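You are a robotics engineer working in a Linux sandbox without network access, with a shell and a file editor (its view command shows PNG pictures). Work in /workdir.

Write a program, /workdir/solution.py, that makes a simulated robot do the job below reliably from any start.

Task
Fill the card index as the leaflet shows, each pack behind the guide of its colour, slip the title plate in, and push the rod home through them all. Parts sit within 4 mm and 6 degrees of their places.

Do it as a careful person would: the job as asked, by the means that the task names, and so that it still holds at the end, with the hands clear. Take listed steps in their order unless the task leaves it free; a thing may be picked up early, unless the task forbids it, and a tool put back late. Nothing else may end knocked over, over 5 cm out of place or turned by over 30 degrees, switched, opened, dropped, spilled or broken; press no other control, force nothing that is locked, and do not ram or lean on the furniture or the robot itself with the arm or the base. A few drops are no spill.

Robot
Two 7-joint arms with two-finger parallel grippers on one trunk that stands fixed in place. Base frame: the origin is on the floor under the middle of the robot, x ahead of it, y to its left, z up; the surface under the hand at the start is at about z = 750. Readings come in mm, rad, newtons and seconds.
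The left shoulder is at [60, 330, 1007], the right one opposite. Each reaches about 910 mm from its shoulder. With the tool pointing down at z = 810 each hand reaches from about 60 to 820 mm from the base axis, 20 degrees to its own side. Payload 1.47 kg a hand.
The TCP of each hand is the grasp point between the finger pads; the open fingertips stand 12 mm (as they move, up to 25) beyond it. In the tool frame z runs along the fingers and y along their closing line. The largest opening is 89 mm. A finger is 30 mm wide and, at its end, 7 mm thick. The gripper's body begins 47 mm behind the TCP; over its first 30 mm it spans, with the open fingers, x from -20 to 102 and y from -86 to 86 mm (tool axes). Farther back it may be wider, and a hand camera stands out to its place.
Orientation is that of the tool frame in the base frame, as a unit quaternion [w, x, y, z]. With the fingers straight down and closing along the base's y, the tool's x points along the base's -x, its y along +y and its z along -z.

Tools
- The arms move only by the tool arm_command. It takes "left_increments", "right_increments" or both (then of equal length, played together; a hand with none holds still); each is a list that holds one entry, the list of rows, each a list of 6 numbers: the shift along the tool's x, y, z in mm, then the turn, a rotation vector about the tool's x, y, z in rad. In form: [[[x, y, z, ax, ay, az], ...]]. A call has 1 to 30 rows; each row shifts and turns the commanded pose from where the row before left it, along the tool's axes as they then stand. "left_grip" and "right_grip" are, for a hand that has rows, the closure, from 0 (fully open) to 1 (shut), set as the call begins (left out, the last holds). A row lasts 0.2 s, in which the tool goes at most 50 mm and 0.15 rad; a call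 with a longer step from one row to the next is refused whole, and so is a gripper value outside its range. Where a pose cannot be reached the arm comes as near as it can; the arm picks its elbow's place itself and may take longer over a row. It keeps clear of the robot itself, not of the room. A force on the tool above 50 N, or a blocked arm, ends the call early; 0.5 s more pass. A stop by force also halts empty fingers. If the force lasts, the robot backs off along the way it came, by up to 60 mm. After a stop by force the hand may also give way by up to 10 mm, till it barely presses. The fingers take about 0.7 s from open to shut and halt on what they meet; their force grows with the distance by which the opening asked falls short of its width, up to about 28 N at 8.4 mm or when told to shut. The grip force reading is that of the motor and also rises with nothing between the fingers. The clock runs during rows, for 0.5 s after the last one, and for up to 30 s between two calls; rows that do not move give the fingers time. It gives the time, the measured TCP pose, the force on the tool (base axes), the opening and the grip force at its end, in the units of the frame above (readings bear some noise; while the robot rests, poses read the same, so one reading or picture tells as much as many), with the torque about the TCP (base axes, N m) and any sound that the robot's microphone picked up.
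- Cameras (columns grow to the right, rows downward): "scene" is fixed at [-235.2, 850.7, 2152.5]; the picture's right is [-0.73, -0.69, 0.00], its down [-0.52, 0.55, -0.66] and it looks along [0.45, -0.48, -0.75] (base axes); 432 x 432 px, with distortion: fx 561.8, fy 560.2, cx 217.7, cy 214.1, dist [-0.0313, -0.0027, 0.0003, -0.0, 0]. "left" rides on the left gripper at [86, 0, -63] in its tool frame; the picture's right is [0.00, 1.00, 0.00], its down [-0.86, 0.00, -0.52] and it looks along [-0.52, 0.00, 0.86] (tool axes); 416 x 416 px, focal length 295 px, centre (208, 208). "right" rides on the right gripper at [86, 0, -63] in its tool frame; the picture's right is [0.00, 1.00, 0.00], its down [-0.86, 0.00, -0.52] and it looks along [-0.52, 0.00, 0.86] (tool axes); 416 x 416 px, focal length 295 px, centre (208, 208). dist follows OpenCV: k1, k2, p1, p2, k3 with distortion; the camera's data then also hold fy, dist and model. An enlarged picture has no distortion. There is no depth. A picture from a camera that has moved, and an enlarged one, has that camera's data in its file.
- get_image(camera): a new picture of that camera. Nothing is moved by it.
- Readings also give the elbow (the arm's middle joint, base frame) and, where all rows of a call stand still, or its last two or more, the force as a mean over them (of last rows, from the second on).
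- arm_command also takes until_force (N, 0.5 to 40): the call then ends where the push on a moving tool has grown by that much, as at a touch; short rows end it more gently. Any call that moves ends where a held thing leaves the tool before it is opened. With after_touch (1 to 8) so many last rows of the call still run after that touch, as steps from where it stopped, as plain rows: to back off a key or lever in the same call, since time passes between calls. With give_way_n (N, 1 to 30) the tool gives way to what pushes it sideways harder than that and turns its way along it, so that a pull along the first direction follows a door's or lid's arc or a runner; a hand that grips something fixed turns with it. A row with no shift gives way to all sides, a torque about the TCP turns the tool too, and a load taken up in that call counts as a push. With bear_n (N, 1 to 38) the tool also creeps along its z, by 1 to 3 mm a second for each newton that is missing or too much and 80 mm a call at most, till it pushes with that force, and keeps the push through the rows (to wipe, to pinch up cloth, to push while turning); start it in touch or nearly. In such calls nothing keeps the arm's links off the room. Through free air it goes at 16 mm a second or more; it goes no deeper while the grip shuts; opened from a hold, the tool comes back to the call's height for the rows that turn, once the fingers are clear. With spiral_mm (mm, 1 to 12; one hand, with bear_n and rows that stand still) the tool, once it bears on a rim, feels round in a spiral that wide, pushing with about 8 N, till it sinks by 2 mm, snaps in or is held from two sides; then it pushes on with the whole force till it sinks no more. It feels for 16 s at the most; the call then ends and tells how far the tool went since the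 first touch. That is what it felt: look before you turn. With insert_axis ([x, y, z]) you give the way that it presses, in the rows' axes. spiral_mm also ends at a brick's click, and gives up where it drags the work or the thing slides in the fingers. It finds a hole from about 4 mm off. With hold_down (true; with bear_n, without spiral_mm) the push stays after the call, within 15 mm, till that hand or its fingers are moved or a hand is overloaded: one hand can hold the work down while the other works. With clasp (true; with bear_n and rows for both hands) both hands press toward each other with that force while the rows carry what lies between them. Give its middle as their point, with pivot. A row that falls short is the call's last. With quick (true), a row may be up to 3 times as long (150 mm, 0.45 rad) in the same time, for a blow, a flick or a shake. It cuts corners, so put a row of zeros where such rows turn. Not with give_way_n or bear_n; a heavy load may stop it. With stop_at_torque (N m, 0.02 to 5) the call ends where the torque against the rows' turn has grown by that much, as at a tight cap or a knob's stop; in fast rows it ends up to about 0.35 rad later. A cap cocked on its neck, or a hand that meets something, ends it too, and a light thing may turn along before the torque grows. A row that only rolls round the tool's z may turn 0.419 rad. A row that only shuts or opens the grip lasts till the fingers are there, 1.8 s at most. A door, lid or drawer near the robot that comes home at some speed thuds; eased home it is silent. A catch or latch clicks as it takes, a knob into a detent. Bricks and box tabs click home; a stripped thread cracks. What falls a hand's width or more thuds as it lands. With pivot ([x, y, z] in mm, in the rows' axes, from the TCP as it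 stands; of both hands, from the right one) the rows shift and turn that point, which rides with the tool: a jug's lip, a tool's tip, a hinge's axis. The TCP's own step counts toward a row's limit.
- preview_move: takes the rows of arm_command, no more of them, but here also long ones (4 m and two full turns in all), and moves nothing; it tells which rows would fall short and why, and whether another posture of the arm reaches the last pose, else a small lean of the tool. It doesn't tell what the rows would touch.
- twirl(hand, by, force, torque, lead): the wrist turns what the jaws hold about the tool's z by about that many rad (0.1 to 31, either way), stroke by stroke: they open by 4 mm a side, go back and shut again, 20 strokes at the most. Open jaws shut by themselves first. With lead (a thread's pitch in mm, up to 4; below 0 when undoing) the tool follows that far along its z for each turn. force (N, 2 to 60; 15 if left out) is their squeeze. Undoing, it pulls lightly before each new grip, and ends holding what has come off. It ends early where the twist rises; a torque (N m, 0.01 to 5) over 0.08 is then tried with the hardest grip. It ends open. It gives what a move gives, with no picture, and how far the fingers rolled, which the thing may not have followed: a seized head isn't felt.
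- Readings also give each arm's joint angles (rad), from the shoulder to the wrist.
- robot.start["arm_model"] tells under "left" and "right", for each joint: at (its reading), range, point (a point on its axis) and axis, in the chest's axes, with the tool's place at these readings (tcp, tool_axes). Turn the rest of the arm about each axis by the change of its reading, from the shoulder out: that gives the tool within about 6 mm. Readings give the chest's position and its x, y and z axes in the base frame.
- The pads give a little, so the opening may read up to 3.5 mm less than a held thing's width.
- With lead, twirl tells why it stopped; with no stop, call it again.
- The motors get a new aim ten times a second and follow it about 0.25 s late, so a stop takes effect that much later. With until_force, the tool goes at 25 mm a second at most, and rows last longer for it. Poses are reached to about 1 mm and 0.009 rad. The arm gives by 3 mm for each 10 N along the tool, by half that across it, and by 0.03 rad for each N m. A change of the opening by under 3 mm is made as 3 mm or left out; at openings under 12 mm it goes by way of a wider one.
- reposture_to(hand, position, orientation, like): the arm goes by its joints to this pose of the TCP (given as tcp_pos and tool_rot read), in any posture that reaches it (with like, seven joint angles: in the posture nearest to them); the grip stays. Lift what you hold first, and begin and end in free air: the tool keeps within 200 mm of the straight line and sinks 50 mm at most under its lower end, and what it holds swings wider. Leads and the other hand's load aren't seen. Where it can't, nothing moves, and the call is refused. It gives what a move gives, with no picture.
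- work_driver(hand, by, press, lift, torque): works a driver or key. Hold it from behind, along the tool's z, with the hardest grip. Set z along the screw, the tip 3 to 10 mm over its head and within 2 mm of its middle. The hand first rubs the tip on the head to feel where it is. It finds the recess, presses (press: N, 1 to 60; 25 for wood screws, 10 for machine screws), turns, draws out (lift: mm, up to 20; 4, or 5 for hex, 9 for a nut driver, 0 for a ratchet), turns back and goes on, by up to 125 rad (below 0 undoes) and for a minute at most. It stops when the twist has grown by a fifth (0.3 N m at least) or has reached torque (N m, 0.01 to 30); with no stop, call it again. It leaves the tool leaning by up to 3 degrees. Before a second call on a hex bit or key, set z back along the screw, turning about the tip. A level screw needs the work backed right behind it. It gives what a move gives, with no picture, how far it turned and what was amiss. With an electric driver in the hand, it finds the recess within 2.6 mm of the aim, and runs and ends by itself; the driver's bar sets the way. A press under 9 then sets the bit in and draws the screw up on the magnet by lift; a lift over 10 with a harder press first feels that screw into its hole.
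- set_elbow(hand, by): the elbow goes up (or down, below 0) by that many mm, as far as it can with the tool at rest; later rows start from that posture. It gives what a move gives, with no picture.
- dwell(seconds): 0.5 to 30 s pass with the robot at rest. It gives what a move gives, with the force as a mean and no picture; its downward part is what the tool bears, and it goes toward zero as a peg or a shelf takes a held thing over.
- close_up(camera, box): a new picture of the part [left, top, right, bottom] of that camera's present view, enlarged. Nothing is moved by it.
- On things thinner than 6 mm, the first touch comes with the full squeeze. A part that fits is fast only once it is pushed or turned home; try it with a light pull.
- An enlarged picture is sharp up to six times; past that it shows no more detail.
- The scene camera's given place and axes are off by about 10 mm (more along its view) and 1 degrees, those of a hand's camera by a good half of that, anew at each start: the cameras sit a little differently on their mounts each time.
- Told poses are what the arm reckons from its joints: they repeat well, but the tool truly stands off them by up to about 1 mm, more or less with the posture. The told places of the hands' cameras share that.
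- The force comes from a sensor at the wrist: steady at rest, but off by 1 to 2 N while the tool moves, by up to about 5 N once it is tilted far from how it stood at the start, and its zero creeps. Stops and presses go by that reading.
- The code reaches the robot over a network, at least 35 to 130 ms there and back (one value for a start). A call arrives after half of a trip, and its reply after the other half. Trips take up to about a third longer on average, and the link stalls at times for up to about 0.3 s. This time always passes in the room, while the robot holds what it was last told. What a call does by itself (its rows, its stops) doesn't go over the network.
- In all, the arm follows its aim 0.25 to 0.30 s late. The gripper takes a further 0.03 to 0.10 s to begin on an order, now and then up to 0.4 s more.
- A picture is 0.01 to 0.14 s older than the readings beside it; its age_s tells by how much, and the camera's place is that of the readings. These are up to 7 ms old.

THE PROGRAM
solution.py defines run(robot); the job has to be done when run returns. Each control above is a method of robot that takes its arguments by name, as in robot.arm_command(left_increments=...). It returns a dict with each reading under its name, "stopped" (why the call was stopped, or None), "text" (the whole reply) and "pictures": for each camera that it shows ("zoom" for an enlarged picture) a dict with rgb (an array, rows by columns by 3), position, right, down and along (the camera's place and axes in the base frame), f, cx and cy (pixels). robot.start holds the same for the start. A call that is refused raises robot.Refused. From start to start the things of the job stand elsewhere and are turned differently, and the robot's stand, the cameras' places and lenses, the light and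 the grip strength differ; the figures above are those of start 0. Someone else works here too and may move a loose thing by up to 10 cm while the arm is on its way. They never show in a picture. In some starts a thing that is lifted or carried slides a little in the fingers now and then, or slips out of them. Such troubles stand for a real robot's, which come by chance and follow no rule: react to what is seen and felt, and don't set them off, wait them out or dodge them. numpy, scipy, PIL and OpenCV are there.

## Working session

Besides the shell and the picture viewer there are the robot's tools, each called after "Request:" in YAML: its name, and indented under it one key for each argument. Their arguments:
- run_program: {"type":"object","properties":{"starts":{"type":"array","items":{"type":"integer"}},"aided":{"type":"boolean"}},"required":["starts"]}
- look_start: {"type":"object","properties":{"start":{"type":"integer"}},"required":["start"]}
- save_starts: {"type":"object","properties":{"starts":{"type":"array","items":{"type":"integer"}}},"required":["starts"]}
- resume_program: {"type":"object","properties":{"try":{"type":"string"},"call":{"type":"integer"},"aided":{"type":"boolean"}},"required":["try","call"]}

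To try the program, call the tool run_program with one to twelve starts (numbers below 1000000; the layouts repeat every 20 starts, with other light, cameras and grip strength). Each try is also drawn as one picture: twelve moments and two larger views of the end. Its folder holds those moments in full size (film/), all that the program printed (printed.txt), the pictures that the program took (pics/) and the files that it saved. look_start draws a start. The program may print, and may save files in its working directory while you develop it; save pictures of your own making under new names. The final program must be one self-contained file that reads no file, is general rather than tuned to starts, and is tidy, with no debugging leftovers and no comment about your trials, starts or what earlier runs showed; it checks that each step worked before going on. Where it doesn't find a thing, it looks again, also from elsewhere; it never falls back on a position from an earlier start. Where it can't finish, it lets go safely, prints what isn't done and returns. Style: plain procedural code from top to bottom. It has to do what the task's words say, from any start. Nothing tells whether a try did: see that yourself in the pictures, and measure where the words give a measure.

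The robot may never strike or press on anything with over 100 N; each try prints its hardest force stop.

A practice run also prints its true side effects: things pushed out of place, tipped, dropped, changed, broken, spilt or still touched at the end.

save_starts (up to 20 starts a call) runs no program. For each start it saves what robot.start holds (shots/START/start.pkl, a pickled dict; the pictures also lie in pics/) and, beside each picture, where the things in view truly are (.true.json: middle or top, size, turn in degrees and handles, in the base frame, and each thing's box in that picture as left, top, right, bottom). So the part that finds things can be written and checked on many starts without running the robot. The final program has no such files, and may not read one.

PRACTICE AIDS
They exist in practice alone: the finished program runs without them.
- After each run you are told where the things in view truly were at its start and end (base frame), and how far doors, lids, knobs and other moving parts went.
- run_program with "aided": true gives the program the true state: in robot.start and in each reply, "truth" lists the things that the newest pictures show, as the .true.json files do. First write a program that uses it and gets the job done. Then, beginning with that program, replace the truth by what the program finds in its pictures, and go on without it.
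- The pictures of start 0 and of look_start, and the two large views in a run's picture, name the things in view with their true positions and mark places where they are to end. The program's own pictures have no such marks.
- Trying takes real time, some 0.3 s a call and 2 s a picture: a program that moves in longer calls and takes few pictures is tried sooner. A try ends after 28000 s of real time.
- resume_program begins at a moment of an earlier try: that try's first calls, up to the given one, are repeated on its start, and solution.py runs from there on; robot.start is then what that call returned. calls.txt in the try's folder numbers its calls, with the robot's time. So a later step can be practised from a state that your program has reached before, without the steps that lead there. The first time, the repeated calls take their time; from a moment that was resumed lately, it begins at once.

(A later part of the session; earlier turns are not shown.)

```bash
cd /workdir && cat src/a_geom.py src/b_shapes.py src/c_fit.py
```

```text
"""Fills the card index: back stop, six packs with their guides, title plate, rod.

Lengths are in mm and angles in degrees unless said otherwise. A pose is a 4 x 4 matrix in
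the base frame. Every thing has its own frame: x across it, y from its front to its back, z up.
"""
from itertools import product
from types import SimpleNamespace

import cv2
import numpy as np
from scipy.ndimage import gaussian_filter1d
from scipy.optimize import least_squares, linear_sum_assignment
from scipy.spatial.transform import Rotation

# ---------------------------------------------------------------- poses

X, Y, Z = np.eye(3)


def turn(axis, degrees):
    return Rotation.from_rotvec(np.radians(degrees) * axis).as_matrix()


def pose(place=(0, 0, 0), axes=np.eye(3)):
    T = np.eye(4)
    T[:3, :3], T[:3, 3] = axes, place
    return T


def inverse(T):
    return pose(-T[:3, :3].T @ T[:3, 3], T[:3, :3].T)


def apply(T, points):
    return np.asarray(points, float) @ T[:3, :3].T + T[:3, 3]


def shifted(T, by):
    return pose(T[:3, 3] + by, T[:3, :3])


def nudged(T, step):
    """T moved by three shifts and three turns in its own axes."""
    return T @ pose(step[:3], Rotation.from_rotvec(step[3:]).as_matrix())


def between(A, B):
    """The step that nudges A to B."""
    D = inverse(A) @ B
    return np.r_[D[:3, 3], Rotation.from_matrix(D[:3, :3]).as_rotvec()]


def apart(A, B):
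    """Distance (mm) and angle (degrees) between two poses."""
    step = between(A, B)
    return np.linalg.norm(step[:3]), np.degrees(np.linalg.norm(step[3:]))


def yaw_of(T):
    return np.degrees(np.arctan2(T[1, 0], T[0, 0]))


def wrap(degrees):
    return (degrees + 180) % 360 - 180


def spread(x, y, z, about_x, about_y, about_z):
    """An uncertainty in mm and degrees along a thing's own axes."""
    return np.r_[x, y, z, np.radians([about_x, about_y, about_z])]


# ---------------------------------------------------------------- shapes

def block(x0, x1, y0, y1, z0, z1):
    return np.sort([[x0, y0, z0], [x1, y1, z1]], axis=0).astype(float)


def both_sides(x0, x1, y0, y1, z0, z1):
    return [block(x0, x1, y0, y1, z0, z1), block(-x0, -x1, y0, y1, z0, z1)]


def inside(blocks, points):
    points = points[:, None]
    return ((points > blocks[:, 0]) & (points < blocks[:, 1])).all(2).any(1)


def stroke(start, end, radius=0.0, step=3.0):
    """Rows of point, direction and radius along an edge; a radius makes it a round bar's outline."""
    start, end = np.array(start, float), np.array(end, float)
    length = np.linalg.norm(end - start)
    count = max(1, round(length / step))
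    points = start + np.outer((np.arange(count) + 0.5) / count, end - start)
    return np.c_[points, np.tile(np.r_[(end - start) / length, radius], (count, 1))]


def creases(blocks, axes=(0, 1, 2), step=3.0):
    """The edges of a solid that is made of blocks."""
    blocks, edges = np.array(blocks), []
    for corners in blocks:
        for a in axes:
            e, f, g = np.roll(np.eye(3), -a, axis=0)
            for i, j in np.ndindex(2, 2):
                foot = corners[i] * f + corners[j] * g
                edge = stroke(foot + corners[0] * e, foot + corners[1] * e, step=step)
                filled = sum(inside(blocks, edge[:, :3] + u * f + v * g) * 1
                             for u in (-0.1, 0.1) for v in (-0.1, 0.1))
                edges.append(edge[filled % 2 == 1])
    return np.vstack(edges)


def bar(y0, y1, radius, step=3.0):
    return np.vstack([stroke((0, y0, 0), (0, y1, 0), r, step) for r in (radius, -radius)])


def ring(y, radius, z=0.0):
    rim = [turn(Y, angle) @ (radius, y, 0) + z * Z for angle in range(0, 361, 18)]
    return np.vstack([stroke(start, end) for start, end in zip(rim, rim[1:])])


def shape_of(blocks, *edges):
    return SimpleNamespace(blocks=np.array(blocks), edges=np.vstack(edges or [creases(blocks)]))


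def bounds(shape):
    return np.array([shape.blocks[:, 0].min(0), shape.blocks[:, 1].max(0)])


def core(shape, count, skin=0.15):
    """Points scattered through the inside of a shape."""
    random, sizes = np.random.default_rng(0), shape.blocks[:, 1] - shape.blocks[:, 0]
    chosen = random.choice(len(sizes), count, p=sizes.prod(1) / sizes.prod(1).sum())
    return shape.blocks[chosen, 0] + random.uniform(skin, 1 - skin, (count, 3)) * sizes[chosen]


def slab(width, thickness, height):
    return block(-width / 2, width / 2, -thickness / 2, thickness / 2, 0, height)


def case_shape():
    walls = [block(-61.4, 61.4, 0, 12, 0, 87.8), block(-61.4, 61.4, 201.4, 213.4, 0, 59.8),
             block(-53.6, 53.6, 12, 201.4, 0, 8.3), *both_sides(53.6, 61.4, 12, 201.4, 0, 51.6)]
    ribs = [rib for y in np.r_[12.2 + 28 * np.arange(7), 21.4 + 28 * np.arange(6)]
            for rib in both_sides(48, 53.6, y, y + 6, 8.3, 46.5)]
    holder = [block(-34, 34, -5.8, 0, 45, 49), *both_sides(31, 34, -5.8, 0, 49, 76),
              *both_sides(26, 31, -5.8, -3.4, 49, 74)]
    rib_edges = creases(ribs, axes=[2], step=6)
    return shape_of(walls + ribs + holder, creases(walls), creases(holder),
                    rib_edges[abs(rib_edges[:, 0]) < 50])


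def guide_shape(tab):
    body = slab(105, 2.4, 77.5)
    return shape_of([body, block(tab - 14, tab + 14, -1.2, 1.2, 77.5, 94)])


def stand_shape(half_length, slots, slot_width):
    sides = [slot[1, 3] + side * slot_width / 2 for slot in slots for side in (-1, 1)]
    ends = np.reshape([-half_length, *sides, half_length], (-1, 2))
    return shape_of([block(-58, 58, -half_length, half_length, 0, 8), *[block(-58, 58, *y, 8, 26) for y in ends]])


def rod_shape():
    return shape_of([block(-1.7, 1.7, -95, 117.5, -1.7, 1.7), block(-6.3, 6.3, -117.2, -100, -6.3, 6.3)],
                    bar(-94, 113, 2.4), bar(-115.5, -102, 9, step=1.5), bar(-99, -95, 6, step=1.5),
                    ring(-115.5, 9), ring(-102, 9), ring(-117.5, 7))


def joined(*members):
    """One shape from several, each given with its pose in the whole."""
    blocks = [np.sort(apply(T, shape.blocks), axis=1) for shape, T in members]
    edges = [np.c_[apply(T, shape.edges[:, :3]), shape.edges[:, 3:6] @ T[:3, :3].T, shape.edges[:, 6]]
             for shape, T in members]
    return shape_of(np.vstack(blocks), *edges)


def fingertip(opening):
    """How far the fingers end beyond the TCP."""
    return 24.5 - 12.5 * (opening / 89) ** 3


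def hand_shape(opening, margin=0.0, whole=True):
    """Pads, fingers and their links; if whole, also the body, the camera and the wrist."""
    inner, tip = max(opening, 0) / 2, fingertip(opening) + margin
    fingers = [block(-half - margin, half + margin, side * inner, side * (inner + thick + margin), tip - a, tip - b)
               for half, thick, a, b in ((15, 7, 0, 7), (15, 14, 7, 45), (12, 30, 45, 58), (10, 50, 58, 90))
               for side in (1, -1)]
    body = [block(-35, 35, -54, 54, -170, -43), block(-56, 110, -18, 18, -125, -60),
            block(-55, 55, -55, 55, -280, -170)]
    return SimpleNamespace(blocks=np.array(fingers + body if whole else fingers))


def gap(shape, T, solids):
    """The least gap between a shape and the solids, each a pair of shape and pose; below 0 if they overlap."""
    gaps = []
    for other, S in solids:
        A, B = T[:3, :3].T, S[:3, :3].T
        axes = np.vstack([A, B, np.cross(A[:, None], B).reshape(9, 3) + 1e-9])
        axes /= np.linalg.norm(axes, axis=1, keepdims=True)
        offsets = (apply(T, shape.blocks.mean(1))[:, None] - apply(S, other.blocks.mean(1))) @ axes.T
        own, others = np.ptp(shape.blocks, axis=1) @ abs(A @ axes.T), np.ptp(other.blocks, axis=1) @ abs(B @ axes.T)
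        gaps.append((abs(offsets) - (own[:, None] + others) / 2).max(2).min())
    return min(gaps)


RACK_SLOTS = [pose((0, 36 * k - 90, 8)) for k in range(6)]
SORTER_SLOTS = [pose((0, 32 * k - 96, 8)) for k in range(7)]
CASE = case_shape()
RACK = stand_shape(110, RACK_SLOTS, 13.5)
SORTER = stand_shape(116, SORTER_SLOTS, 3.4)
PACK = shape_of([slab(105, 12, 74)])
STOP = shape_of([slab(105, 14, 70)])
PLATE = shape_of([slab(60, 2.4, 40)])
ROD = rod_shape()
CRADLE = shape_of([block(-15, 15, -90, 90, 0, 6),
                   *both_sides(3, 15, -86, -74, 6, 23), *both_sides(3, 15, 74, 86, 6, 23)])


# ---------------------------------------------------------------- fitting shapes to pictures

def shades(logs):
    """Brightness, red over blue, and green over both."""
    r, g, b = np.moveaxis(logs, 2, 0)
    return np.dstack([(r + g + b) / 3, r - b, g - (r + b) / 2])


def view_of(picture, eye):
    """A picture taken from the camera pose `eye`: `tones` serve for edges, `colours` are against the table's."""
    rgb = np.asarray(picture['rgb'], np.float32)
    smooth = cv2.GaussianBlur(rgb, (0, 0), 0.5)
    colours = shades(np.log(smooth + 4))
    colours -= np.median(colours[colours[..., 0] >= np.percentile(colours[..., 0], 60)], axis=0)
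    return SimpleNamespace(rgb=rgb, tones=shades(np.log(smooth + 20)) * np.float32([1, 0.7, 0.8]), colours=colours,
                           eye=eye, f=picture['f'], hands=[], centre=np.array([picture['cx'], picture['cy']]) - 0.5)


def project(view, points):
    """Pixels of these points, and which of them lie in the picture."""
    local = apply(inverse(view.eye), points)
    pixels = view.f * local[..., :2] / np.maximum(local[..., 2:], 1) + view.centre
    rows, columns = view.rgb.shape[:2]
    return pixels, (local[..., 2] > 20) & ((pixels > 3) & (pixels < (columns - 4, rows - 4))).all(-1)


def sample(image, pixels):
    return cv2.remap(image, pixels.astype(np.float32), None, cv2.INTER_LINEAR,
                     borderMode=cv2.BORDER_REPLICATE)


def unhidden(view, points, solids):
    """Which points the camera sees past the solids, each a pair of shape and pose."""
    seen = project(view, points)[1]
    for shape, T in list(solids) + view.hands:
        starts = apply(inverse(T), points[seen])[:, None]
        rays = apply(inverse(T), view.eye[:3, 3]) - starts + 1e-9
        a, b = (shape.blocks[:, 0] + 0.1 - starts) / rays, (shape.blocks[:, 1] - 0.1 - starts) / rays
        enter, leave = np.minimum(a, b).max(2), np.maximum(a, b).min(2)
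        seen[seen] = ~((enter < leave) & (leave > 0) & (enter < 1)).any(1)
    return seen


def trace(view, shape, T, others):
    """The visible edge points: pixels, normals, and how a nudge of the shape moves them across."""
    points, along, radius = shape.edges[:, :3], shape.edges[:, 3:6], shape.edges[:, 6:]
    rays = points - apply(inverse(T), view.eye[:3, 3])
    across = np.cross(along, rays / np.linalg.norm(rays, axis=1, keepdims=True))
    slant = np.linalg.norm(across, axis=1, keepdims=True) + 1e-9
    points = points + radius * across / slant
    keep = unhidden(view, apply(T, points), [(shape, T), *others]) & (slant[:, 0] > 0.2)
    points, across = points[keep], (across / slant)[keep]
    to_eye = inverse(view.eye) @ T
    planes = across @ to_eye[:3, :3].T
    flat = np.linalg.norm(planes[:, :2], axis=1, keepdims=True)
    scale = view.f / apply(to_eye, points)[:, 2:] / flat
    return (project(view, apply(T, points))[0], planes[:, :2] / flat,
            scale * np.c_[across, np.cross(points, across)])


def edge_peaks(view, pixels, normals, offsets):
    """Strength (0 to 1) and exact offset of the picture's edges along each normal."""
    line = pixels[:, None] + offsets[:, None] * normals[:, None]
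    sideways = normals[:, None, ::-1] * (1, -1)
    profile = sum(sample(view.tones, line + k * sideways) for k in (-1.4, 0, 1.4)) / 3
    slope = np.linalg.norm(gaussian_filter1d(profile, 1.1, axis=1, order=1), axis=2) * 2
    before, after = np.roll(slope, 1, 1), np.roll(slope, -1, 1)
    peak = (slope > before) & (slope >= after)
    peak[:, [0, -1]] = False
    exact = offsets + 0.25 * (before - after) / np.minimum(before + after - 2 * slope, -1e-9) * peak
    return peak * slope ** 2 / (slope ** 2 + 0.025 ** 2), exact


def measure_edges(views, shape, T, others, reach):
    offsets = np.arange(-reach, reach + 0.1, 0.5)
    found = []
    for view in views:
        pixels, normals, gains = trace(view, shape, T, others)
        if len(pixels):
            found.append((gains, *edge_peaks(view, pixels, normals, offsets)))
    return [np.vstack(column) for column in zip(*found)]


def search(views, shape, T, others, slack):
    """The nudge, within the slack, that lays the most model edges on picture edges."""
    reach = 60
    found = measure_edges(views, shape, T, others, reach)
    if not found:
        return np.zeros(6)
    random = np.random.default_rng(0)
    chosen = random.permutation(len(found[0]))[:400]
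    gains, peaks = found[0][chosen], found[1][chosen]
    first = np.arange(len(gains)) * peaks.shape[1] + 2 * reach
    stiffness = gains.T @ gains / len(gains)
    steps = np.vstack([np.zeros(6), random.normal(size=(2500, 6)) * slack * 1.2])
    widest = np.clip(np.sqrt(np.diag(stiffness) @ slack ** 2) / 3, 1.0, 4.0)
    for width in np.geomspace(widest, 0.7, 7):
        near = np.minimum(gaussian_filter1d(peaks, 2 * width, axis=1) * 5 * width, 1)
        near -= 0.6 * gaussian_filter1d(near, 6 * width, axis=1)
        cells = first + np.clip(np.rint(2 * steps @ gains.T), -2 * reach, 2 * reach).astype(int)
        score = near.ravel()[cells].mean(1) - 0.004 * ((steps / slack) ** 2).sum(1)
        best = steps[np.argsort(-score)[:50]]
        scatter = np.linalg.inv(stiffness / (0.6 * width) ** 2 + np.diag(4 / slack ** 2))
        tries = random.multivariate_normal(np.zeros(6), scatter, (20, 50)) * random.random((20, 50, 1)) * 1.5
        steps = np.vstack([best, (best + tries).reshape(-1, 6)])
    return steps[0]


def fit(views, shape, guess, slack, others=()):
    """The shape's pose in these views, near the guess, and the share of its edges that is seen there."""
    T = nudged(guess, search(views, shape, guess, others, slack))
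    share = 0.0
    for width in (1.5, 1.0, 0.7, 0.6):
        found = measure_edges(views, shape, T, others, 5)
        if not found or len(found[0]) < 12:
            return guess, 0.0
        gains, peaks, offsets = found
        step, moved = np.zeros(6), between(guess, T)
        for _ in range(4):
            match = peaks * np.exp(-0.5 * ((offsets - (gains @ step)[:, None]) / width) ** 2)
            best = np.arange(len(gains)), match.argmax(1)
            weighted = gains.T * match[best]
            step = np.linalg.solve(weighted @ gains + np.diag(2 / slack ** 2),
                                   weighted @ offsets[best] - 2 * moved / slack ** 2)
        T, share = nudged(T, step), match[best].mean()
    return T, share


# ---------------------------------------------------------------- finding shapes anywhere on the table

PAINTS = {'wood': (-0.7, 0.55, 0), 'brass': (-0.7, 1.0, 0.28), 'black': (-1.6, -0.05, 0), 'red': (-0.9, 1.05, -0.27),
          'orange': (-0.9, 0.95, 0.05), 'green': (-0.9, 0, 0.3), 'pink': (-0.9, 0.33, -0.24),
          'blue': (-0.9, -0.47, 0), 'yellow': (-0.9, 0.85, 0.27), 'grey': (-0.9, 0.03, 0),
          'table': (-0.4, 0, 0)}
TABLE = 750.0
CELL = 3.0
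GRID = np.dstack(np.meshgrid(np.arange(150, 1000, CELL), np.arange(-650, 700, CELL), indexing='ij'))


def likeness(colours, paint):
    return np.exp(-0.5 * (((colours - PAINTS[paint]) / (0.8, 0.27, 0.1)) ** 2).sum(-1))


def painted(views, shape, T, paint, others=()):
    """How well (0 to 1) the pictures show this paint where the shape would be."""
    points, samples = apply(T, core(shape, 400)), [[0.0]]
    for view in views:
        pixels = project(view, points[unhidden(view, points, others)])[0]
        if len(pixels):
            samples.append(likeness(sample(view.colours, pixels[None])[0], paint))
    return np.concatenate(samples).mean()


def ground_plan(views, height, paint=None):
    """A level plane at this height: its likeness to the paint, or else its edges, each as its doubled angle."""
    points = np.dstack([GRID, np.full(GRID.shape[:2], height)])
    total, count = 0, 0
    for view in views:
        pixels = project(view, points)[0]
        seen = unhidden(view, points.reshape(-1, 3), ()).reshape(GRID.shape[:2])
        if paint:
            plan = likeness(sample(view.colours, pixels), paint)
        else:
            flat = sample(cv2.GaussianBlur(view.tones, (0, 0), 0.6), pixels)
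            edges = ((cv2.Sobel(flat, -1, 0, 1) + 1j * cv2.Sobel(flat, -1, 1, 0)) ** 2).sum(2)
            plan = edges / (abs(edges) + 0.3 ** 2)
        total, count = total + seen * plan, count + seen
    return (total / np.maximum(count, min(len(views), 1.5))).astype(np.complex64)


def sweep(views, shape, paint, others):
    """The likeliest poses of a shape on a free part of the table, by its level edges and its paint, if any."""
    sky = SimpleNamespace(eye=pose((0, 0, 5000), turn(X, 180)), f=1.0, centre=50, rgb=np.zeros((100, 100)), hands=[])
    edges = shape.edges[(shape.edges[:, 5] == 0) & (shape.edges[:, 2] > 3)]
    edges = edges[unhidden(sky, edges[:, :3] + 0.3 * Z, [(shape, pose())])]
    edges = edges[np.random.default_rng(0).permutation(len(edges))[:120]]
    inner = core(shape, len(edges) // 4 if paint else 0)
    margin = int(np.linalg.norm(bounds(shape), axis=1).max() / CELL) + 5
    levels = {z: np.pad(ground_plan(views, TABLE + z), margin) for z in set(edges[:, 2].round())}
    plans = [levels[z] for z in edges[:, 2].round()]
    if paint:
        plans += [np.pad(ground_plan(views, TABLE + inner[:, 2].mean(), paint), margin)] * len(inner)
    rows, columns = GRID.shape[:2]
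    yaws = np.arange(-180.0, 180, 3)
    scores = np.zeros((len(yaws), rows, columns), np.float32)
    for score, yaw in zip(scores, yaws):
        cells = np.rint(np.vstack([edges[:, :3], inner]) @ turn(Z, yaw).T / CELL).astype(int) + margin
        normals = np.exp(-2j * (np.arctan2(edges[:, 4], edges[:, 3]) + np.radians(yaw + 90)))
        for plan, (i, j, _), weight in zip(plans, cells, np.complex64([*normals, *[1.5] * len(inner)])):
            score += (plan[i:i + rows, j:j + columns] * weight).real
    ground = np.c_[GRID.reshape(-1, 2), np.full(rows * columns, TABLE + 4)]
    for other, T in others:
        scores[:, inside(bounds(other)[None], apply(inverse(T), ground)).reshape(rows, columns)] = 0
    poses = []
    for _ in range(6):
        k, i, j = np.unravel_index(scores.argmax(), scores.shape)
        poses.append(pose((*GRID[i, j], TABLE), turn(Z, yaws[k])))
        scores[abs(wrap(yaws - yaws[k])) < 15, max(i - 5, 0):i + 6, max(j - 5, 0):j + 6] = 0
    return poses
```

```bash
cd /workdir && cat src/f1_survey.py src/j_run.py; cat runs/063_start562/printed.txt; cat runs/063_start565/printed.txt; cat dev/lib.py
```

```text
# ---------------------------------------------------------------- looking over the table

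def rest(arm):
    """Takes a hand high over its own side of the table, well away from the case."""
    across = 0 if where(case) is None else arm.side * apply(where(case), (0, 107, 0))[1]
    place = (450, arm.side * np.clip(across + 330, 290, 460), 1100)
    if riders(arm):
        rise(arm)
        move(arm, pose(place, arm.aim[:3, :3]))
    else:
        swing(arm, pose(place, pointing(180, -10)))


def aimed(arm, target, axes, distance):
    """The tool pose from which this hand's camera looks at the target."""
    return pose(target - apply(pose(axes=axes) @ arm.mount, distance * Z), axes)


def overview(ahead=490):
    """Pictures of the whole table from the hands that are free."""
    views = []
    for arm in sorted((RIGHT, LEFT), key=lambda arm: arm.tool[0, 3], reverse=True):
        rest(arm)
    for arm in (RIGHT, LEFT):
        if not riders(arm):
            for y in (370, 110):
                glide(arm, pose((ahead, y * arm.side, 1180), pointing(180, -35)))
                views.append(look(arm))
            rest(arm)
    return views


def best_match(item, views, slack):
    """The likeliest pose on the table for a thing with all that it carries, and its merit (0 if unlikely)."""
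    shape = loaded(item)
    middle = pose(bounds(item.shape).mean(0))
    half_turn = middle @ pose(axes=turn(Z, 180)) @ inverse(middle)
    mark = plate if plate.base is item else rod if rod.base is item else item
    guesses = sweep(views, shape, item.paint, scenery(item, *riders(item)))
    options = []
    for guess in guesses + [T @ half_turn for T in guesses[:3]]:
        if (item is rack or item is stop) and abs(yaw_of(guess)) > 90:
            guess = guess @ half_turn
        T, share = fit(views, shape, guess, slack)
        tint = painted(views, mark.shape, T if mark is item else T @ mark.local, mark.paint) if mark.paint else 1
        options.append((T, share * np.sqrt(tint) * (share > 0.42 and tint > 0.12)))
    return max(options, key=lambda option: option[1])


def locate(item, views=None):
    """Finds a thing in these views, or else in new ones from here and there."""
    for ahead in (490, 400, 560):
        views = views or overview(ahead)
        if LEFT.mount is MOUNT:
            options = [best_match(item, [view for view in views if view.arm is arm], spread(5, 5, 5, 0.6, 0.6, 2))
                       for arm in (LEFT, RIGHT)]
        else:
            options = [best_match(item, views, spread(4, 4, 1, 0.2, 0.2, 2))]
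        T, merit = max(options, key=lambda option: option[1])
        if merit > 0:
            put(item, pose((*T[:2, 3], TABLE), turn(Z, yaw_of(T))))
            return views
        views = None
    raise Trouble(f'the {item.name} is nowhere to be seen')


def circle(arm, target, distance, at=None):
    """Views of a place from all round, keeping off the robot's trunk and the sides of the room."""
    views, target = [], np.r_[np.clip(target[:2], (400, -330), (750, 330)), TABLE + 40]
    rest(arm.other)
    for heading in 180 - 30 * arm.side + np.array([-105, -35, 35, 105]):
        goals = [aimed(arm, target, turn(Y, -tilt) @ pointing(heading), distance) for tilt in (20, 32, 44)]
        goals = [goal for goal in goals if in_reach(arm, goal)]
        if goals:
            swing(arm, goals[0])
            views.append(look(arm, at))
    return views


def adjust(views, slack):
    """Corrects the case's pose and both cameras' mounts by these views; returns the views that then agree.

    The two arms share the case's heading, but each reckons its place a little differently."""
    middle, sightings = pose((0, 107, 40)), []
    for view in views:
        view.eye = view.tool @ view.arm.mount
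        T, share = fit([view], CASE, case.local, slack)
        if share > 0.55:
            sightings.append((view, inverse(view.eye) @ T @ middle))

    def misfit(x, view, seen):
        own = x[:8] if view.arm is LEFT else x[8:16]
        T = case.local @ middle @ pose((*own[6:], 0), turn(Z, x[16]))
        return between(T, nudged(view.eye, own[:6]) @ seen) / spread(0.3, 0.3, 0.4, 0.2, 0.2, 0.1)

    x = least_squares(lambda x: np.concatenate([x / 100, *[misfit(x, *sighting) for sighting in sightings]]),
                      np.zeros(17), loss='soft_l1', x_scale='jac').x
    agreeing = [view for view, seen in sightings if abs(misfit(x, view, seen)).max() < 10]
    LEFT.mount, RIGHT.mount = nudged(LEFT.mount, x[:6]), nudged(RIGHT.mount, x[8:14])
    case.local = case.local @ middle @ pose((*(x[6:8] + x[14:16]) / 2, 0), turn(Z, x[16])) @ inverse(middle)
    return agreeing


def calibrate():
    """Finds how the cameras really sit on the hands, from views of the case."""
    views = [view for arm in (RIGHT, LEFT) for view in circle(arm, apply(case.local, (0, 107, 0)), 310)]
    for slack in (spread(7, 7, 7, 1, 1, 2), spread(5, 5, 5, 1, 1, 1), spread(2, 2, 2, 0.6, 0.6, 0.6)):
        agreeing = adjust(views, slack)
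    if min(sum(view.arm is arm for view in agreeing) for arm in (LEFT, RIGHT)) < 3:
        LEFT.mount = RIGHT.mount = MOUNT
        raise Trouble('the cameras could not be checked against the case')


def sort_out(parts, views):
    """Tells by their colours which part stands in which slot of a stand."""
    slots = [(part.local, where(part), scenery(part)) for part in parts]
    match = np.array([[painted(views, part.shape, T, part.paint, others) for _, T, others in slots] for part in parts])
    rows, columns = linear_sum_assignment(np.log(match + 0.01), maximize=True)
    if match[rows, columns].min() < 0.08:
        raise Trouble('the colours cannot be told apart')
    for part, column in zip(parts, columns):
        part.local = slots[column][0]


def table_edge(views):
    """How far ahead the table begins: the plainest line that runs across before the stands."""
    lines = gaussian_filter1d(ground_plan(views, TABLE).real[:, abs(GRID[0, :, 1]) < 400].mean(1), 1.5)
    ahead = GRID[:, 0, 0]
    return ahead[np.argmax(lines * (ahead < min(rack.local[0, 3], sorter.local[0, 3]) - 70))]


def survey():
    """Finds everything on the table and checks both cameras."""
    views = locate(case)
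    if LEFT.mount is MOUNT:
        calibrate()
    for view in views:
        view.eye = view.tool @ view.arm.mount
    for item in (rack, sorter, cradle, stop):
        views = locate(item, views)
    sort_out(packs, views)
    sort_out(guides, views)
    table.edge = table_edge(views)


def track(view):
    """Measures the case anew; if it is gone, finds it and has the step begun again."""
    T, share = fit([view], CASE, upright(case.local), spread(3, 3, 1, 0.15, 0.15, 1.2), scenery(case))
    if share < 0.48:
        locate(case)
        raise Trouble('the case was not where it had stood')
    case.local = T


def look_on(arm, points):
    """A picture from the hand that only watches, brought in line with the working hand's by the case."""
    view = look(arm, points)
    T, share = fit([view], CASE, case.local, spread(2.5, 2.5, 1.5, 0.3, 0.3, 0.5), scenery(case))
    if share < 0.45:
        locate(case)
        raise Trouble('the case was not where it had stood')
    view.eye = case.local @ inverse(T) @ view.eye
    return view


# ---------------------------------------------------------------- the job

def persist(robot, step, *parts):
    """Does a step, and begins it again after trouble unless that keeps coming back; tells whether it was done."""
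    troubles = []
    while len(troubles) < 30 and all(troubles.count(trouble) < 12 for trouble in troubles):
        for part in parts:
            part.tries = len(troubles)
        try:
            step(*parts)
            return True
        except (Trouble, robot.Refused) as trouble:
            print(f'Trouble: {trouble}')
            troubles.append(str(trouble))
    return False


def clear_away():
    for arm in (RIGHT, LEFT):
        let_go(arm)
    for arm in (LEFT, RIGHT):
        rest(arm)


def run(robot):
    connect(robot)
    steps = [('finding the parts', survey), ('turning the case', turn_case),
             *[(part.name, file_card, part) for part in CARDS], ('rod', thread_rod, rod)]
    while steps and persist(robot, *steps[0][1:]):
        steps.pop(0)
    persist(robot, clear_away)
    print('Not done: ' + ', '.join(step[0] for step in steps) if steps else 'The card index is filled.')
Trouble: the title plate is the wrong way round
Trouble: the title plate is the wrong way round
Trouble: the title plate is not seen in the fingers
Trouble: the case was not where it had stood
The card index is filled.
Trouble: the sorter is nowhere to be seen
Trouble: the sorter is nowhere to be seen
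The card index is filled.
import glob, pickle, json, time, sys
from PIL import Image
for _f in sorted(glob.glob('/workdir/src/*.py')):
    exec(compile(open(_f).read(),_f,'exec'))
exec(open('/workdir/dev/draw.py').read())
def told_eye(p):
    return pose(p['position'],Rotation.from_matrix(np.column_stack([p['right'],p['down'],p['along']])).as_matrix())
def truth_pose(t):
    T=pose([*t['centre'][:2],t['foot_top_z'][0]],turn(Z,t['yaw']))
    if t['name']=='index case': T=T@pose([0,-104,0])
    if t['name']=='brass rod': T[2,3]=t['centre'][2]
    return T
def sheet(ims,cols,out='/workdir/v/a.png'):
    ims=list(ims)
    while len(ims)%cols: ims.append(ims[0]*0)
    Image.fromarray(np.vstack([np.hstack(ims[i:i+cols]) for i in range(0,len(ims),cols)])).save(out)
np.set_printoptions(precision=2,suppress=True,linewidth=170)
def fat(d):
    v=view_of(d,d['eye']); v.tool=d['tool']; v.arm={'left':LEFT,'right':RIGHT}[d['hand']]
    v.hands=[(SimpleNamespace(blocks=b),T) for b,T in d['hands']]; return v
def refine(shape,samples,minw=15,prior=3.0,mirror=True):
    """samples: (views, T, others, slack). Offsets of each model line, with all poses free."""
    E=shape.edges; ax=abs(E[:,3:6]).argmax(1); P=E[:,:3].copy(); sg=np.ones((len(E),3))
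    if mirror: sg[:,0]=np.where(P[:,0]<0,-1,1); sg[ax==0,0]=0; P[:,0]=abs(P[:,0])
    P[np.arange(len(E)),ax]=0
    keys,gid=np.unique(np.c_[ax,P.round(1)],axis=0,return_inverse=True); G=len(keys)
    rows=[]
    for views,T,others,slack in samples:
        T,q=fit(views,shape,T,slack,others)
        if q<0.45: continue
        A=[]
        for v in views:
            rays=E[:,:3]-apply(inverse(T),v.eye[:3,3]); sl=np.linalg.norm(np.cross(E[:,3:6],rays/np.linalg.norm(rays,axis=1,keepdims=True)),axis=1)
            keep=unhidden(v,apply(T,E[:,:3]),[(shape,T),*others])&(sl>0.2)
            px,n,g=trace(v,shape,T,others)
            if len(px)!=keep.sum() or not len(px): continue
            pk,off=edge_peaks(v,px,n,np.arange(-5,5.1,.5)); A.append((g,pk,off,gid[keep],sg[keep]))
        if A: rows.append(([np.concatenate(c) for c in zip(*A)],slack))
    D=np.zeros((G,3)); steps=np.zeros((len(rows),6))
    for width in (2,1.5,1.2,1,.8,.7,.7):
        N=6*len(rows); H=np.zeros((3*G+N,)*2); b=np.zeros(3*G+N); W=np.zeros(G); C=np.zeros(G)
        for k,((g,pk,off,id_,s),slack) in enumerate(rows):
            pred=g@steps[k]+(g[:,:3]*s*D[id_]).sum(1)
            m=pk*np.exp(-.5*((off-pred[:,None])/width)**2); j=np.arange(len(g)),m.argmax(1); w=m[j]
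            J=np.zeros((len(g),3*G+6)); 
            for c in range(3): J[np.arange(len(g)),3*id_+c]=g[:,c]*s[:,c]
            J[:,3*G:]=g; idx=np.r_[np.arange(3*G),3*G+6*k+np.arange(6)]
            H[np.ix_(idx,idx)]+=(J.T*w)@J; b[idx]+=(J.T*w)@off[j]; np.add.at(W,id_,w); np.add.at(C,id_,1)
            H[idx[-6:],idx[-6:]]+=1/slack**2
        H[np.arange(3*G),np.arange(3*G)]+=prior
        x=np.linalg.solve(H,b); D=x[:3*G].reshape(G,3); steps=x[3*G:].reshape(-1,6)
    print(len(rows),'fits')
    for k,d,w,c in zip(keys,D,W,C):
        if c>minw: print('xyz'[int(k[0])],k[1:],'->',(k[1:]+d).round(2),'seen',round(w/c,2),int(c))
def load_overview(r,calibrated=True):
    D=pickle.load(open(r+'/overview.pkl','rb')); V=[fat(d) for d in D['views']]
    for v in V: v.eye=v.tool@(D['mounts'][v.arm.name] if calibrated else MOUNT)
    TR=D['truth']
    def named(n):
        out=[]
        for T in sorted([truth_pose(t) for t in TR if t['name']==n],key=lambda T:T[1,3]):
            if not out or apart(out[-1],T)[0]>3: out.append(T)
        return out
    P=named('index pack'); G=named('tab guide'); t={}
    t['case']=named('index case')[0]; t['back stop']=named('back stop')[0]; t['rod']=named('brass rod')[0]
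    t['rack']=P[0]@pose((0,90,-8)); t['sorter']=named('title plate')[0]@pose((0,-96,-8))
    for c,y in zip('yellow pink orange grey green blue'.split(),RACK_SLOTS): t[c+' pack']=t['rack']@y
    for c,y in zip('blue grey green orange yellow pink'.split(),SORTER_SLOTS): t[c+' guide']=t['sorter']@y; t['cradle']=t['rod']@pose((0,7,-20))
    t['title plate']=t['sorter']@pose((0,96,8))
    return V,t,D
GOOD=[r for r in sorted(glob.glob('/workdir/runs/01[7-9]_*')) if r[-2:] not in('47','49') and glob.glob(r+'/overview.pkl')]
def load_views(run):
    f=open(f'/workdir/runs/{run}/views.pks','rb'); out=[]
    while True:
        try: out.append(pickle.load(f))
        except EOFError: return out
```

```bash
cd /workdir && cat src/d_arms.py src/e_things.py; ls runs/063_start562 | head; sed -n 695,725p runs/063_start562/calls.txt | cut -c1-200
```

```text
# ---------------------------------------------------------------- the arms

STILL = [0.0] * 6
MOUNT = pose((86.1, 0, -63), turn(Y, -31.13) @ turn(Z, 90))
LEFT = SimpleNamespace(name='left', side=1)
RIGHT = SimpleNamespace(name='right', side=-1)


class Trouble(Exception):
    """A step that did not work."""


def connect(robot):
    chest = pose(robot.start['chest position'], np.array(robot.start['chest axes']).T)
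    for arm, other in ((LEFT, RIGHT), (RIGHT, LEFT)):
        model = robot.start['arm_model'][arm.name]
        axes = np.array(model['axis']) @ chest[:3, :3].T
        arm.robot, arm.other, arm.mount = robot, other, MOUNT
        arm.zero, arm.range = np.array(model['at']), np.array(model['range'])
        arm.points = apply(chest, model['point'])
        arm.axes = axes / np.linalg.norm(axes, axis=1, keepdims=True)
        arm.tool_at_zero = chest @ pose(model['tcp'], np.array(model['tool_axes']).T)
    read(robot.start)
    LEFT.aim, RIGHT.aim = LEFT.tool, RIGHT.tool


def read(reply):
    """Notes a reply's readings and tells why its call was stopped, if it was."""
    for arm in (LEFT, RIGHT):
        if arm.name + '_tcp_pos' in reply:
            axes = Rotation.from_quat(reply[arm.name + '_tool_rot'], scalar_first=True).as_matrix()
            arm.tool = pose(reply[arm.name + '_tcp_pos'], axes)
            arm.force = np.array(reply[arm.name + '_ft_force'], float)
            arm.opening = reply[arm.name + '_grip_width']
            arm.joints = np.array(reply[arm.name + '_joint angles'])
    return reply['stopped']


def pointing(heading, lean=0.0):
    """Tool axes with the camera facing this way; a lean tips the fingers toward where it faces."""
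    return turn(Z, heading) @ turn(Y, 180 - lean)


def linkage(arm, joints):
    """The tool's pose at these joint angles, and a point and the axis of each joint."""
    T, points, axes = np.eye(4), [], []
    turns = Rotation.from_rotvec(arm.axes * (joints - arm.zero)[:, None]).as_matrix()
    for point, axis, R in zip(arm.points, arm.axes, turns):
        points.append(apply(T, point))
        axes.append(T[:3, :3] @ axis)
        T = T @ pose(point - R @ point, R)
    return T @ arm.tool_at_zero, np.array(points), np.array(axes)


def solve_joints(arm, goal, twist):
    """Joint angles that reach the goal with this twist of the upper arm, and the elbow's place."""
    joints, free = np.array([0.5, 0, twist, 1.5, 0, 1.3, 0]), [0, 1, 3, 4, 5, 6]
    for _ in range(50):
        T, points, axes = linkage(arm, joints)
        miss = np.r_[(goal - T)[:3, 3] / 300, Rotation.from_matrix(goal[:3, :3] @ T[:3, :3].T).as_rotvec()]
        if abs(miss).max() < 1e-3:
            return joints, points[3]
        gains = np.c_[np.cross(axes, T[:3, 3] - points) / 300, axes][free].T
        step = gains.T @ np.linalg.solve(gains @ gains.T + 1e-3 * np.eye(6), miss)
        joints[free] += step * min(1, 0.4 / abs(step).max())
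        joints[6] = np.radians(wrap(np.degrees(joints[6])))
        joints[:6] = np.clip(joints[:6], arm.range[:6, 0] + 0.05, arm.range[:6, 1] - 0.05)
    return None, None


def posture(arm, goal):
    """Joint angles for the goal that keep the elbow tucked in and the wrist off its stop, or None."""
    for twist in (0, 0.3, 0.6):
        joints, elbow = solve_joints(arm, goal, twist)
        if joints is None:
            return None
        if arm.side * (elbow[1] - arm.points[0, 1]) < 70 and abs(joints[6]) < arm.range[6, 1] - 0.15:
            return joints
    return None


def in_reach(arm, *goals):
    return all(posture(arm, goal) is not None for goal in goals)


def can_follow(arm, goals):
    """Whether the arm can go through these poses without a change of posture."""
    before = None
    for goal in goals:
        joints = posture(arm, goal)
        if joints is None or (before is not None and abs(joints - before).max() > 1.5):
            return False
        before = joints
    return True


def drawn_in(arm, goal, outward=X):
    """The goal, or if it is at the end of the arm's reach, a place a little short of it."""
    for back in range(0, 100, 20):
        if in_reach(arm, shifted(goal, (15 - back) * outward)):
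            break
    return shifted(goal, -back * outward)


def rows_between(start, goal, pace):
    """Rows for a straight move, at `pace` mm a row with turns to match."""
    rotation = between(start, goal)[3:]
    shift = (goal - start)[:3, 3]
    count = int(max(np.linalg.norm(shift) / pace, np.linalg.norm(rotation) / min(0.14, pace / 200))) + 1
    axes = start[:3, :3] @ Rotation.from_rotvec(np.outer(np.arange(count), rotation / count)).as_matrix()
    return [np.r_[R.T @ shift / count, rotation / count].tolist() for R in axes]


def play(arm, rows, **options):
    for first in range(0, len(rows), 30):
        stopped = read(arm.robot.arm_command(**{arm.name + '_increments': [rows[first:first + 30]]}, **options))
        if stopped:
            arm.aim = arm.tool
            return stopped
    return None


def glide(arm, *goals, pace=40, **options):
    """Moves straight through the goals; tells why it stopped short, if it did.

    Rows add to the commanded pose, `arm.aim`, which the measured one only roughly follows."""
    rows = [row for start, goal in zip((arm.aim, *goals), goals) for row in rows_between(start, goal, pace)]
    stopped = play(arm, rows + [STILL], **options)
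    precise = not stopped and apart(arm.aim, goals[-1])[0] < 60 and apart(arm.tool, goals[-1])[0] < 1.5
    arm.aim = nudged(goals[-1], 0.3 * between(goals[-1], arm.tool)) if precise else arm.tool
    return stopped or ('out of reach' if apart(arm.tool, goals[-1])[0] > 6 else None)


def move(arm, *goals, pace=40):
    """A move through free air."""
    stopped = glide(arm, *goals, pace=pace)
    if stopped:
        raise Trouble(f'the {arm.name} hand did not get there ({stopped})')


def settle(arm, goal, tip=(0, 0, 0)):
    """Comes down to the goal, and again if the tool's point `tip` is off: the joints ignore tiny steps."""
    move(arm, goal, pace=15)
    for _ in range(3):
        if np.linalg.norm((apply(arm.tool, tip) - apply(goal, tip))[:2]) < 0.55:
            return
        move(arm, shifted(goal, 6 * Z), goal, pace=4)


def reposture(arm, goal, joints):
    """Goes by the joints to the goal, in a posture like the one given; tells whether there was a way."""
    quaternion = Rotation.from_matrix(goal[:3, :3]).as_quat(scalar_first=True)
    try:
        stopped = read(arm.robot.reposture_to(hand=arm.name, position=goal[:3, 3].tolist(),
                                              orientation=quaternion.tolist(), like=joints.tolist()))
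    except arm.robot.Refused:
        return False
    arm.aim = arm.tool
    if stopped:
        raise Trouble(f'the {arm.name} arm was stopped ({stopped})')
    return True


def swing(arm, goal):
    """A wide move to a place high over the table: in stages if the hand holds something or there is no direct way."""
    rise(arm)
    joints = posture(arm, goal)
    if joints is None:
        raise Trouble(f'out of the {arm.name} arm\'s reach')
    if riders(arm) or not reposture(arm, goal, joints):
        lowest = min(arm.tool[2, 3], goal[2, 3])
        for stage in np.linspace(arm.joints, joints, int(abs(joints - arm.joints).max()) + 2)[1:-1]:
            T = linkage(arm, stage)[0]
            reposture(arm, shifted(T, max(lowest - T[2, 3], 0) * Z), stage)
        if not reposture(arm, goal, joints):
            raise Trouble(f'the {arm.name} arm finds no way')


def rise(arm):
    if arm.tool[2, 3] < 990:
        high = shifted(arm.aim, (1000 - arm.aim[2, 3]) * Z)
        if glide(arm, high, pace=25) and arm.tool[2, 3] < 990:
            move(arm, drawn_in(arm, high), pace=25)


def set_jaws(arm, opening):
    play(arm, [STILL] * 2, **{arm.name + '_grip': float(np.clip(1 - (opening + 1) / 90, 0, 1)) if opening else 1.0})


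def look(arm, at=None):
    """A picture from this hand: the whole view, or enlarged to just hold the points `at`."""
    read(arm.robot.dwell(seconds=0.5))
    eye = arm.tool @ arm.mount
    lens = arm.robot.start['pictures'][arm.name]
    size = len(lens['rgb'])
    side = size
    if at is not None:
        local = apply(inverse(eye), at)
        pixels = np.clip(lens['f'] * local[:, :2] / np.maximum(local[:, 2:], 1) + (lens['cx'], lens['cy']), 0, size)
        side = np.clip(np.ptp(pixels, axis=0).max() + 30, size / 4, size)
    if side > 0.9 * size:
        picture = arm.robot.get_image(camera=arm.name)['pictures'][arm.name]
    else:
        corner = np.clip((pixels.min(0) + pixels.max(0) - side) / 2, 0, size - side)
        box = np.r_[corner, corner + side].round().tolist()
        picture = arm.robot.close_up(camera=arm.name, box=box)['pictures']['zoom']
    view = view_of(picture, eye)
    view.arm, view.tool = arm, arm.tool
    view.hands = [(hand_shape(hand.opening, 2.5, whole=hand is not arm), hand.tool) for hand in (LEFT, RIGHT)]
    return view


# ---------------------------------------------------------------- the things of the job

FINGERTIP = 24.0
CARRY = 120.0
ROD_WIDTH = 4.9
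COLOURS = ('orange', 'green', 'pink', 'blue', 'yellow', 'grey')  # as in the leaflet, from the back to the front
TABS = (37.5, 22.5, 7.5, -7.5, -22.5, -37.5)
PACK_GRIPS = (0, 3.5, -11.5, -26.5, 26.5, 11.5)  # clear of the tab behind


def thing(name, shape, paint, base=None, local=None, **more):
    """`local` is its pose on its `base`: a stand, the case, an arm, or None for the room."""
    return SimpleNamespace(name=name, shape=shape, paint=paint, base=base, local=local, fallen=False, tries=0,
                           haunts=[], bad_grips=[], **more)


def card(name, shape, paint, base, local, seat, grip_x, lowest, bias=0.0, leans=(0,)):
    """A part that is held by its faces at the top.

    `lowest` is how far down the fingertips may go in the case, `bias` how far behind its seat it is aimed."""
    _, thickness, height = np.ptp(bounds(shape), axis=0)
    grips = [pose((grip_x, 0, height - 11), pointing(180, lean)) @ pose(-FINGERTIP * Z) for lean in leans]
    return thing(name, shape, paint, base, local, seat=pose(seat), grips=grips, thickness=thickness, lowest=lowest,
                 bias=bias, rim=76.0 if shape is PLATE else 51.6)


table = SimpleNamespace(edge=None)
case = thing('case', CASE, 'wood')
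rack = thing('rack', RACK, None)
sorter = thing('sorter', SORTER, None)
cradle = thing('cradle', CRADLE, 'wood')
rod = thing('rod', ROD, 'brass', cradle, pose((0, -7, 20)))
stop = card('back stop', STOP, 'black', None, None, (0, 193.6, 8), 0, 60.5, bias=-0.4, leans=(-18, -30, -42))
plate = card('title plate', PLATE, 'red', sorter, SORTER_SLOTS[6], (0, -1.7, 49), 0, 89.5, bias=0.4)
packs = [card(f'{colour} pack', PACK, colour, rack, RACK_SLOTS[k], (0, 173.8 - 28 * k, 8), grip_x, 88 if k else 80)
         for k, (colour, grip_x) in enumerate(zip(COLOURS, PACK_GRIPS))]
guides = [card(f'{colour} guide', guide_shape(tab), colour, sorter, SORTER_SLOTS[k], (0, 159.8 - 28 * k, 8),
               tab, 89.5, bias=-1.2)
          for k, (colour, tab) in enumerate(zip(COLOURS, TABS))]
CARDS = [stop, *[part for pair in zip(packs, guides) for part in pair], plate]
THINGS = [case, rack, sorter, cradle, rod, *CARDS]


def where(item):
    """A thing's pose in the room, or None if it has not been found."""
    if item.base is None:
        return item.local
    base = item.base.tool if in_hand(item) else where(item.base)
    return None if base is None else base @ item.local


def put(item, T, base=None):
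    item.base, item.local = base, pose()
    item.local = T if base is None else inverse(where(item)) @ T


def lose(item):
    """Notes that a thing is no longer where it was thought to be."""
    item.last = where(item)
    item.base, item.local, item.fallen = None, None, True


def in_hand(item):
    return item.base is LEFT or item.base is RIGHT


def riders(item):
    return [part for part in THINGS if part.base is item]


def loaded(item):
    return joined((item.shape, pose()), *[(part.shape, part.local) for part in riders(item)])


def found_things():
    return [item for item in THINGS if where(item) is not None]


def scenery(*but):
    """Everything else that has been found, as solids that may hide an edge."""
    return [(item.shape, where(item)) for item in found_things() if not any(item is other for other in but)]


def corners(item):
    low, high = bounds(item.shape)
    return apply(where(item), [np.where(pick, high, low) for pick in np.ndindex(2, 2, 2)])


def upright(T, about=(0, 0, 0)):
    """The pose stood upright about one of its points."""
    axes = turn(Z, yaw_of(T))
    return pose(apply(T, about) - axes @ about, axes)


def holds(arm, width):
    return abs(arm.opening - width) < 1.5 + 0.03 * width


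def check_hold(item):
    """Notes that a thing is lost if the jaws that held it shut on nothing."""
    if in_hand(item):
        set_jaws(item.base, 0)
        if item.base.opening < 1:
            lose(item)


def at_table(tool, width):
    """Whether fingers that hold this width stand on the table."""
    return tool[2, 2] < -0.98 and tool[2, 3] - fingertip(width) < TABLE + 1.5


def grasp(arm, item, goal, grip, distance, width):
    """Comes at a thing along the fingers from this distance, shuts the jaws on it and checks their opening.

    At a thing that lies flat the fingers bear on the table and shut gently, or they would ride up over its edges."""
    opening, before, on_table = arm.opening, goal @ pose(-distance * Z), at_table(goal, width)
    settle(arm, before, FINGERTIP * Z)
    if glide(arm, goal, pace=3, until_force=4) and not (on_table and apart(arm.tool, goal)[0] < 3):
        move(arm, before, pace=8)
        raise Trouble(f'the fingers met something at the {item.name}')
    if on_table:
        play(arm, [[0, 0, 2, 0, 0, 0]] * 3)
        arm.aim = arm.aim @ pose(6 * Z)
        set_jaws(arm, width - 6)
        glide(arm, arm.tool, pace=1)
    else:
        set_jaws(arm, 0)
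    if not holds(arm, width):
        set_jaws(arm, opening)
        move(arm, before, pace=8)
        raise Trouble(f'the fingers missed the {item.name}')
    item.base, item.local, item.arm = arm, inverse(grip), arm
    item.haunts.append(goal @ item.local)


def way_down(item):
    """The shift that sets a held thing down on a free part of the table, or else straight down."""
    arm, others = item.base, scenery(item)
    foot = np.r_[corners(item).mean(0)[:2], corners(item)[:, 2].min()]
    ways = [(table.edge + x, y, TABLE) - foot for x, y in product(range(90, 300, 40), range(-400, 401, 50))]
    ways.sort(key=lambda way: np.linalg.norm(way) / 20 - min(gap(item.shape, shifted(where(item), way), others), 70))
    return next((way for way in ways if in_reach(arm, shifted(arm.aim, way + CARRY * Z))), (TABLE - foot[2]) * Z)


def let_go(arm):
    """Sets down what the hand holds, and opens it."""
    for item in riders(arm):
        if arm.opening > 1:
            way, start = way_down(item), arm.aim
            glide(arm, shifted(start, max(way[2] + CARRY, 0) * Z), shifted(start, way + CARRY * Z), pace=20)
            glide(arm, shifted(start, way), pace=5, until_force=8)
        set_jaws(arm, min(arm.opening + 15, 89))
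        put(item, where(item))
    rise(arm)
calls.txt
film
film.png
pics
printed.txt
solution.py
695 1021.1 s arm_command
696 1024.9 s reposture_to
697 1026.0 s reposture_to
698 1028.0 s arm_command
699 1029.5 s reposture_to
700 1033.3 s reposture_to
701 1034.3 s arm_command
702 1035.3 s arm_command
703 1036.3 s dwell
704 1036.4 s get_image
705 1037.4 s dwell
706 1037.5 s get_image
707 1040.1 s arm_command
708 1041.1 s dwell
709 1041.2 s get_image
710 1042.2 s dwell
711 1042.3 s get_image
712 1044.3 s arm_command
713 1045.2 s arm_command
714 1049.4 s reposture_to
715 1051.2 s arm_command
716 1052.9 s reposture_to
717 1054.7 s reposture_to
718 1056.4 s reposture_to
719 1058.1 s reposture_to
720 1059.8 s reposture_to
721 1061.5 s reposture_to
722 1065.1 s reposture_to
723 1066.0 s arm_command
724 1067.0 s arm_command
725 1068.0 s dwell
```

```bash
cd /workdir && ls runs/063_start562/pics | sed -n '/^68/,/^74/p' | grep png | tr '\n' ' '; cat /tmp/sh.py; python3 /tmp/sh.py 063_start562 3 v/a.png 683 704 706 709 711 726 2>&1 | tail -3; cat dev/t44.py | head -30
```

```text
688_zoom.png 695_right.png 698_right.png 707_right.png 709_zoom.png 721_right.png 723_zoom.png 734_right.png 736_left.png 739_right.png import sys, numpy as np
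from PIL import Image, ImageDraw
run=sys.argv[1]; cols=int(sys.argv[2]); out=sys.argv[3]; names=sys.argv[4:]
import glob
ims=[]
for n in names:
    f=glob.glob(f'/workdir/runs/{run}/pics/{int(n):03d}_*.png')[0]
    im=Image.open(f).convert('RGB').resize((416,416)); ImageDraw.Draw(im).text((4,4),f.split('/')[-1],fill=(255,255,0)); ims.append(np.array(im))
while len(ims)%cols: ims.append(ims[0]*0)
Image.fromarray(np.vstack([np.hstack(ims[i:i+cols]) for i in range(0,len(ims),cols)])).save(out)
    f=glob.glob(f'/workdir/runs/{run}/pics/{int(n):03d}_*.png')[0]
      ~~~~~~~~~~~~~~~~~~~~~~~~~~~~~~~~~~~~~~~~~~~~~~~~~~~~~~~~~^^^
IndexError: list index out of range
exec(open('/workdir/dev/lib.py').read())
def pic(run,n):
    f=glob.glob(f'/workdir/runs/{run}/pics/{n:03d}_*.json')[0]; d=json.load(open(f)); d['rgb']=np.array(Image.open(f[:-5]+'.png').convert('RGB')); return d
for n in [474,526,575,623,669,718,766,818,868,930,978,1025,1071,1117,1163,1249,1296,1342]:
    d=pic('063_start564',n); tool=told_eye(d)@inverse(MOUNT)
    print(n,(tool@pose(45*Z))[:3,3].round(1),'dir',tool[:3,2].round(3),'cam',tool[:3,0].round(2))
```

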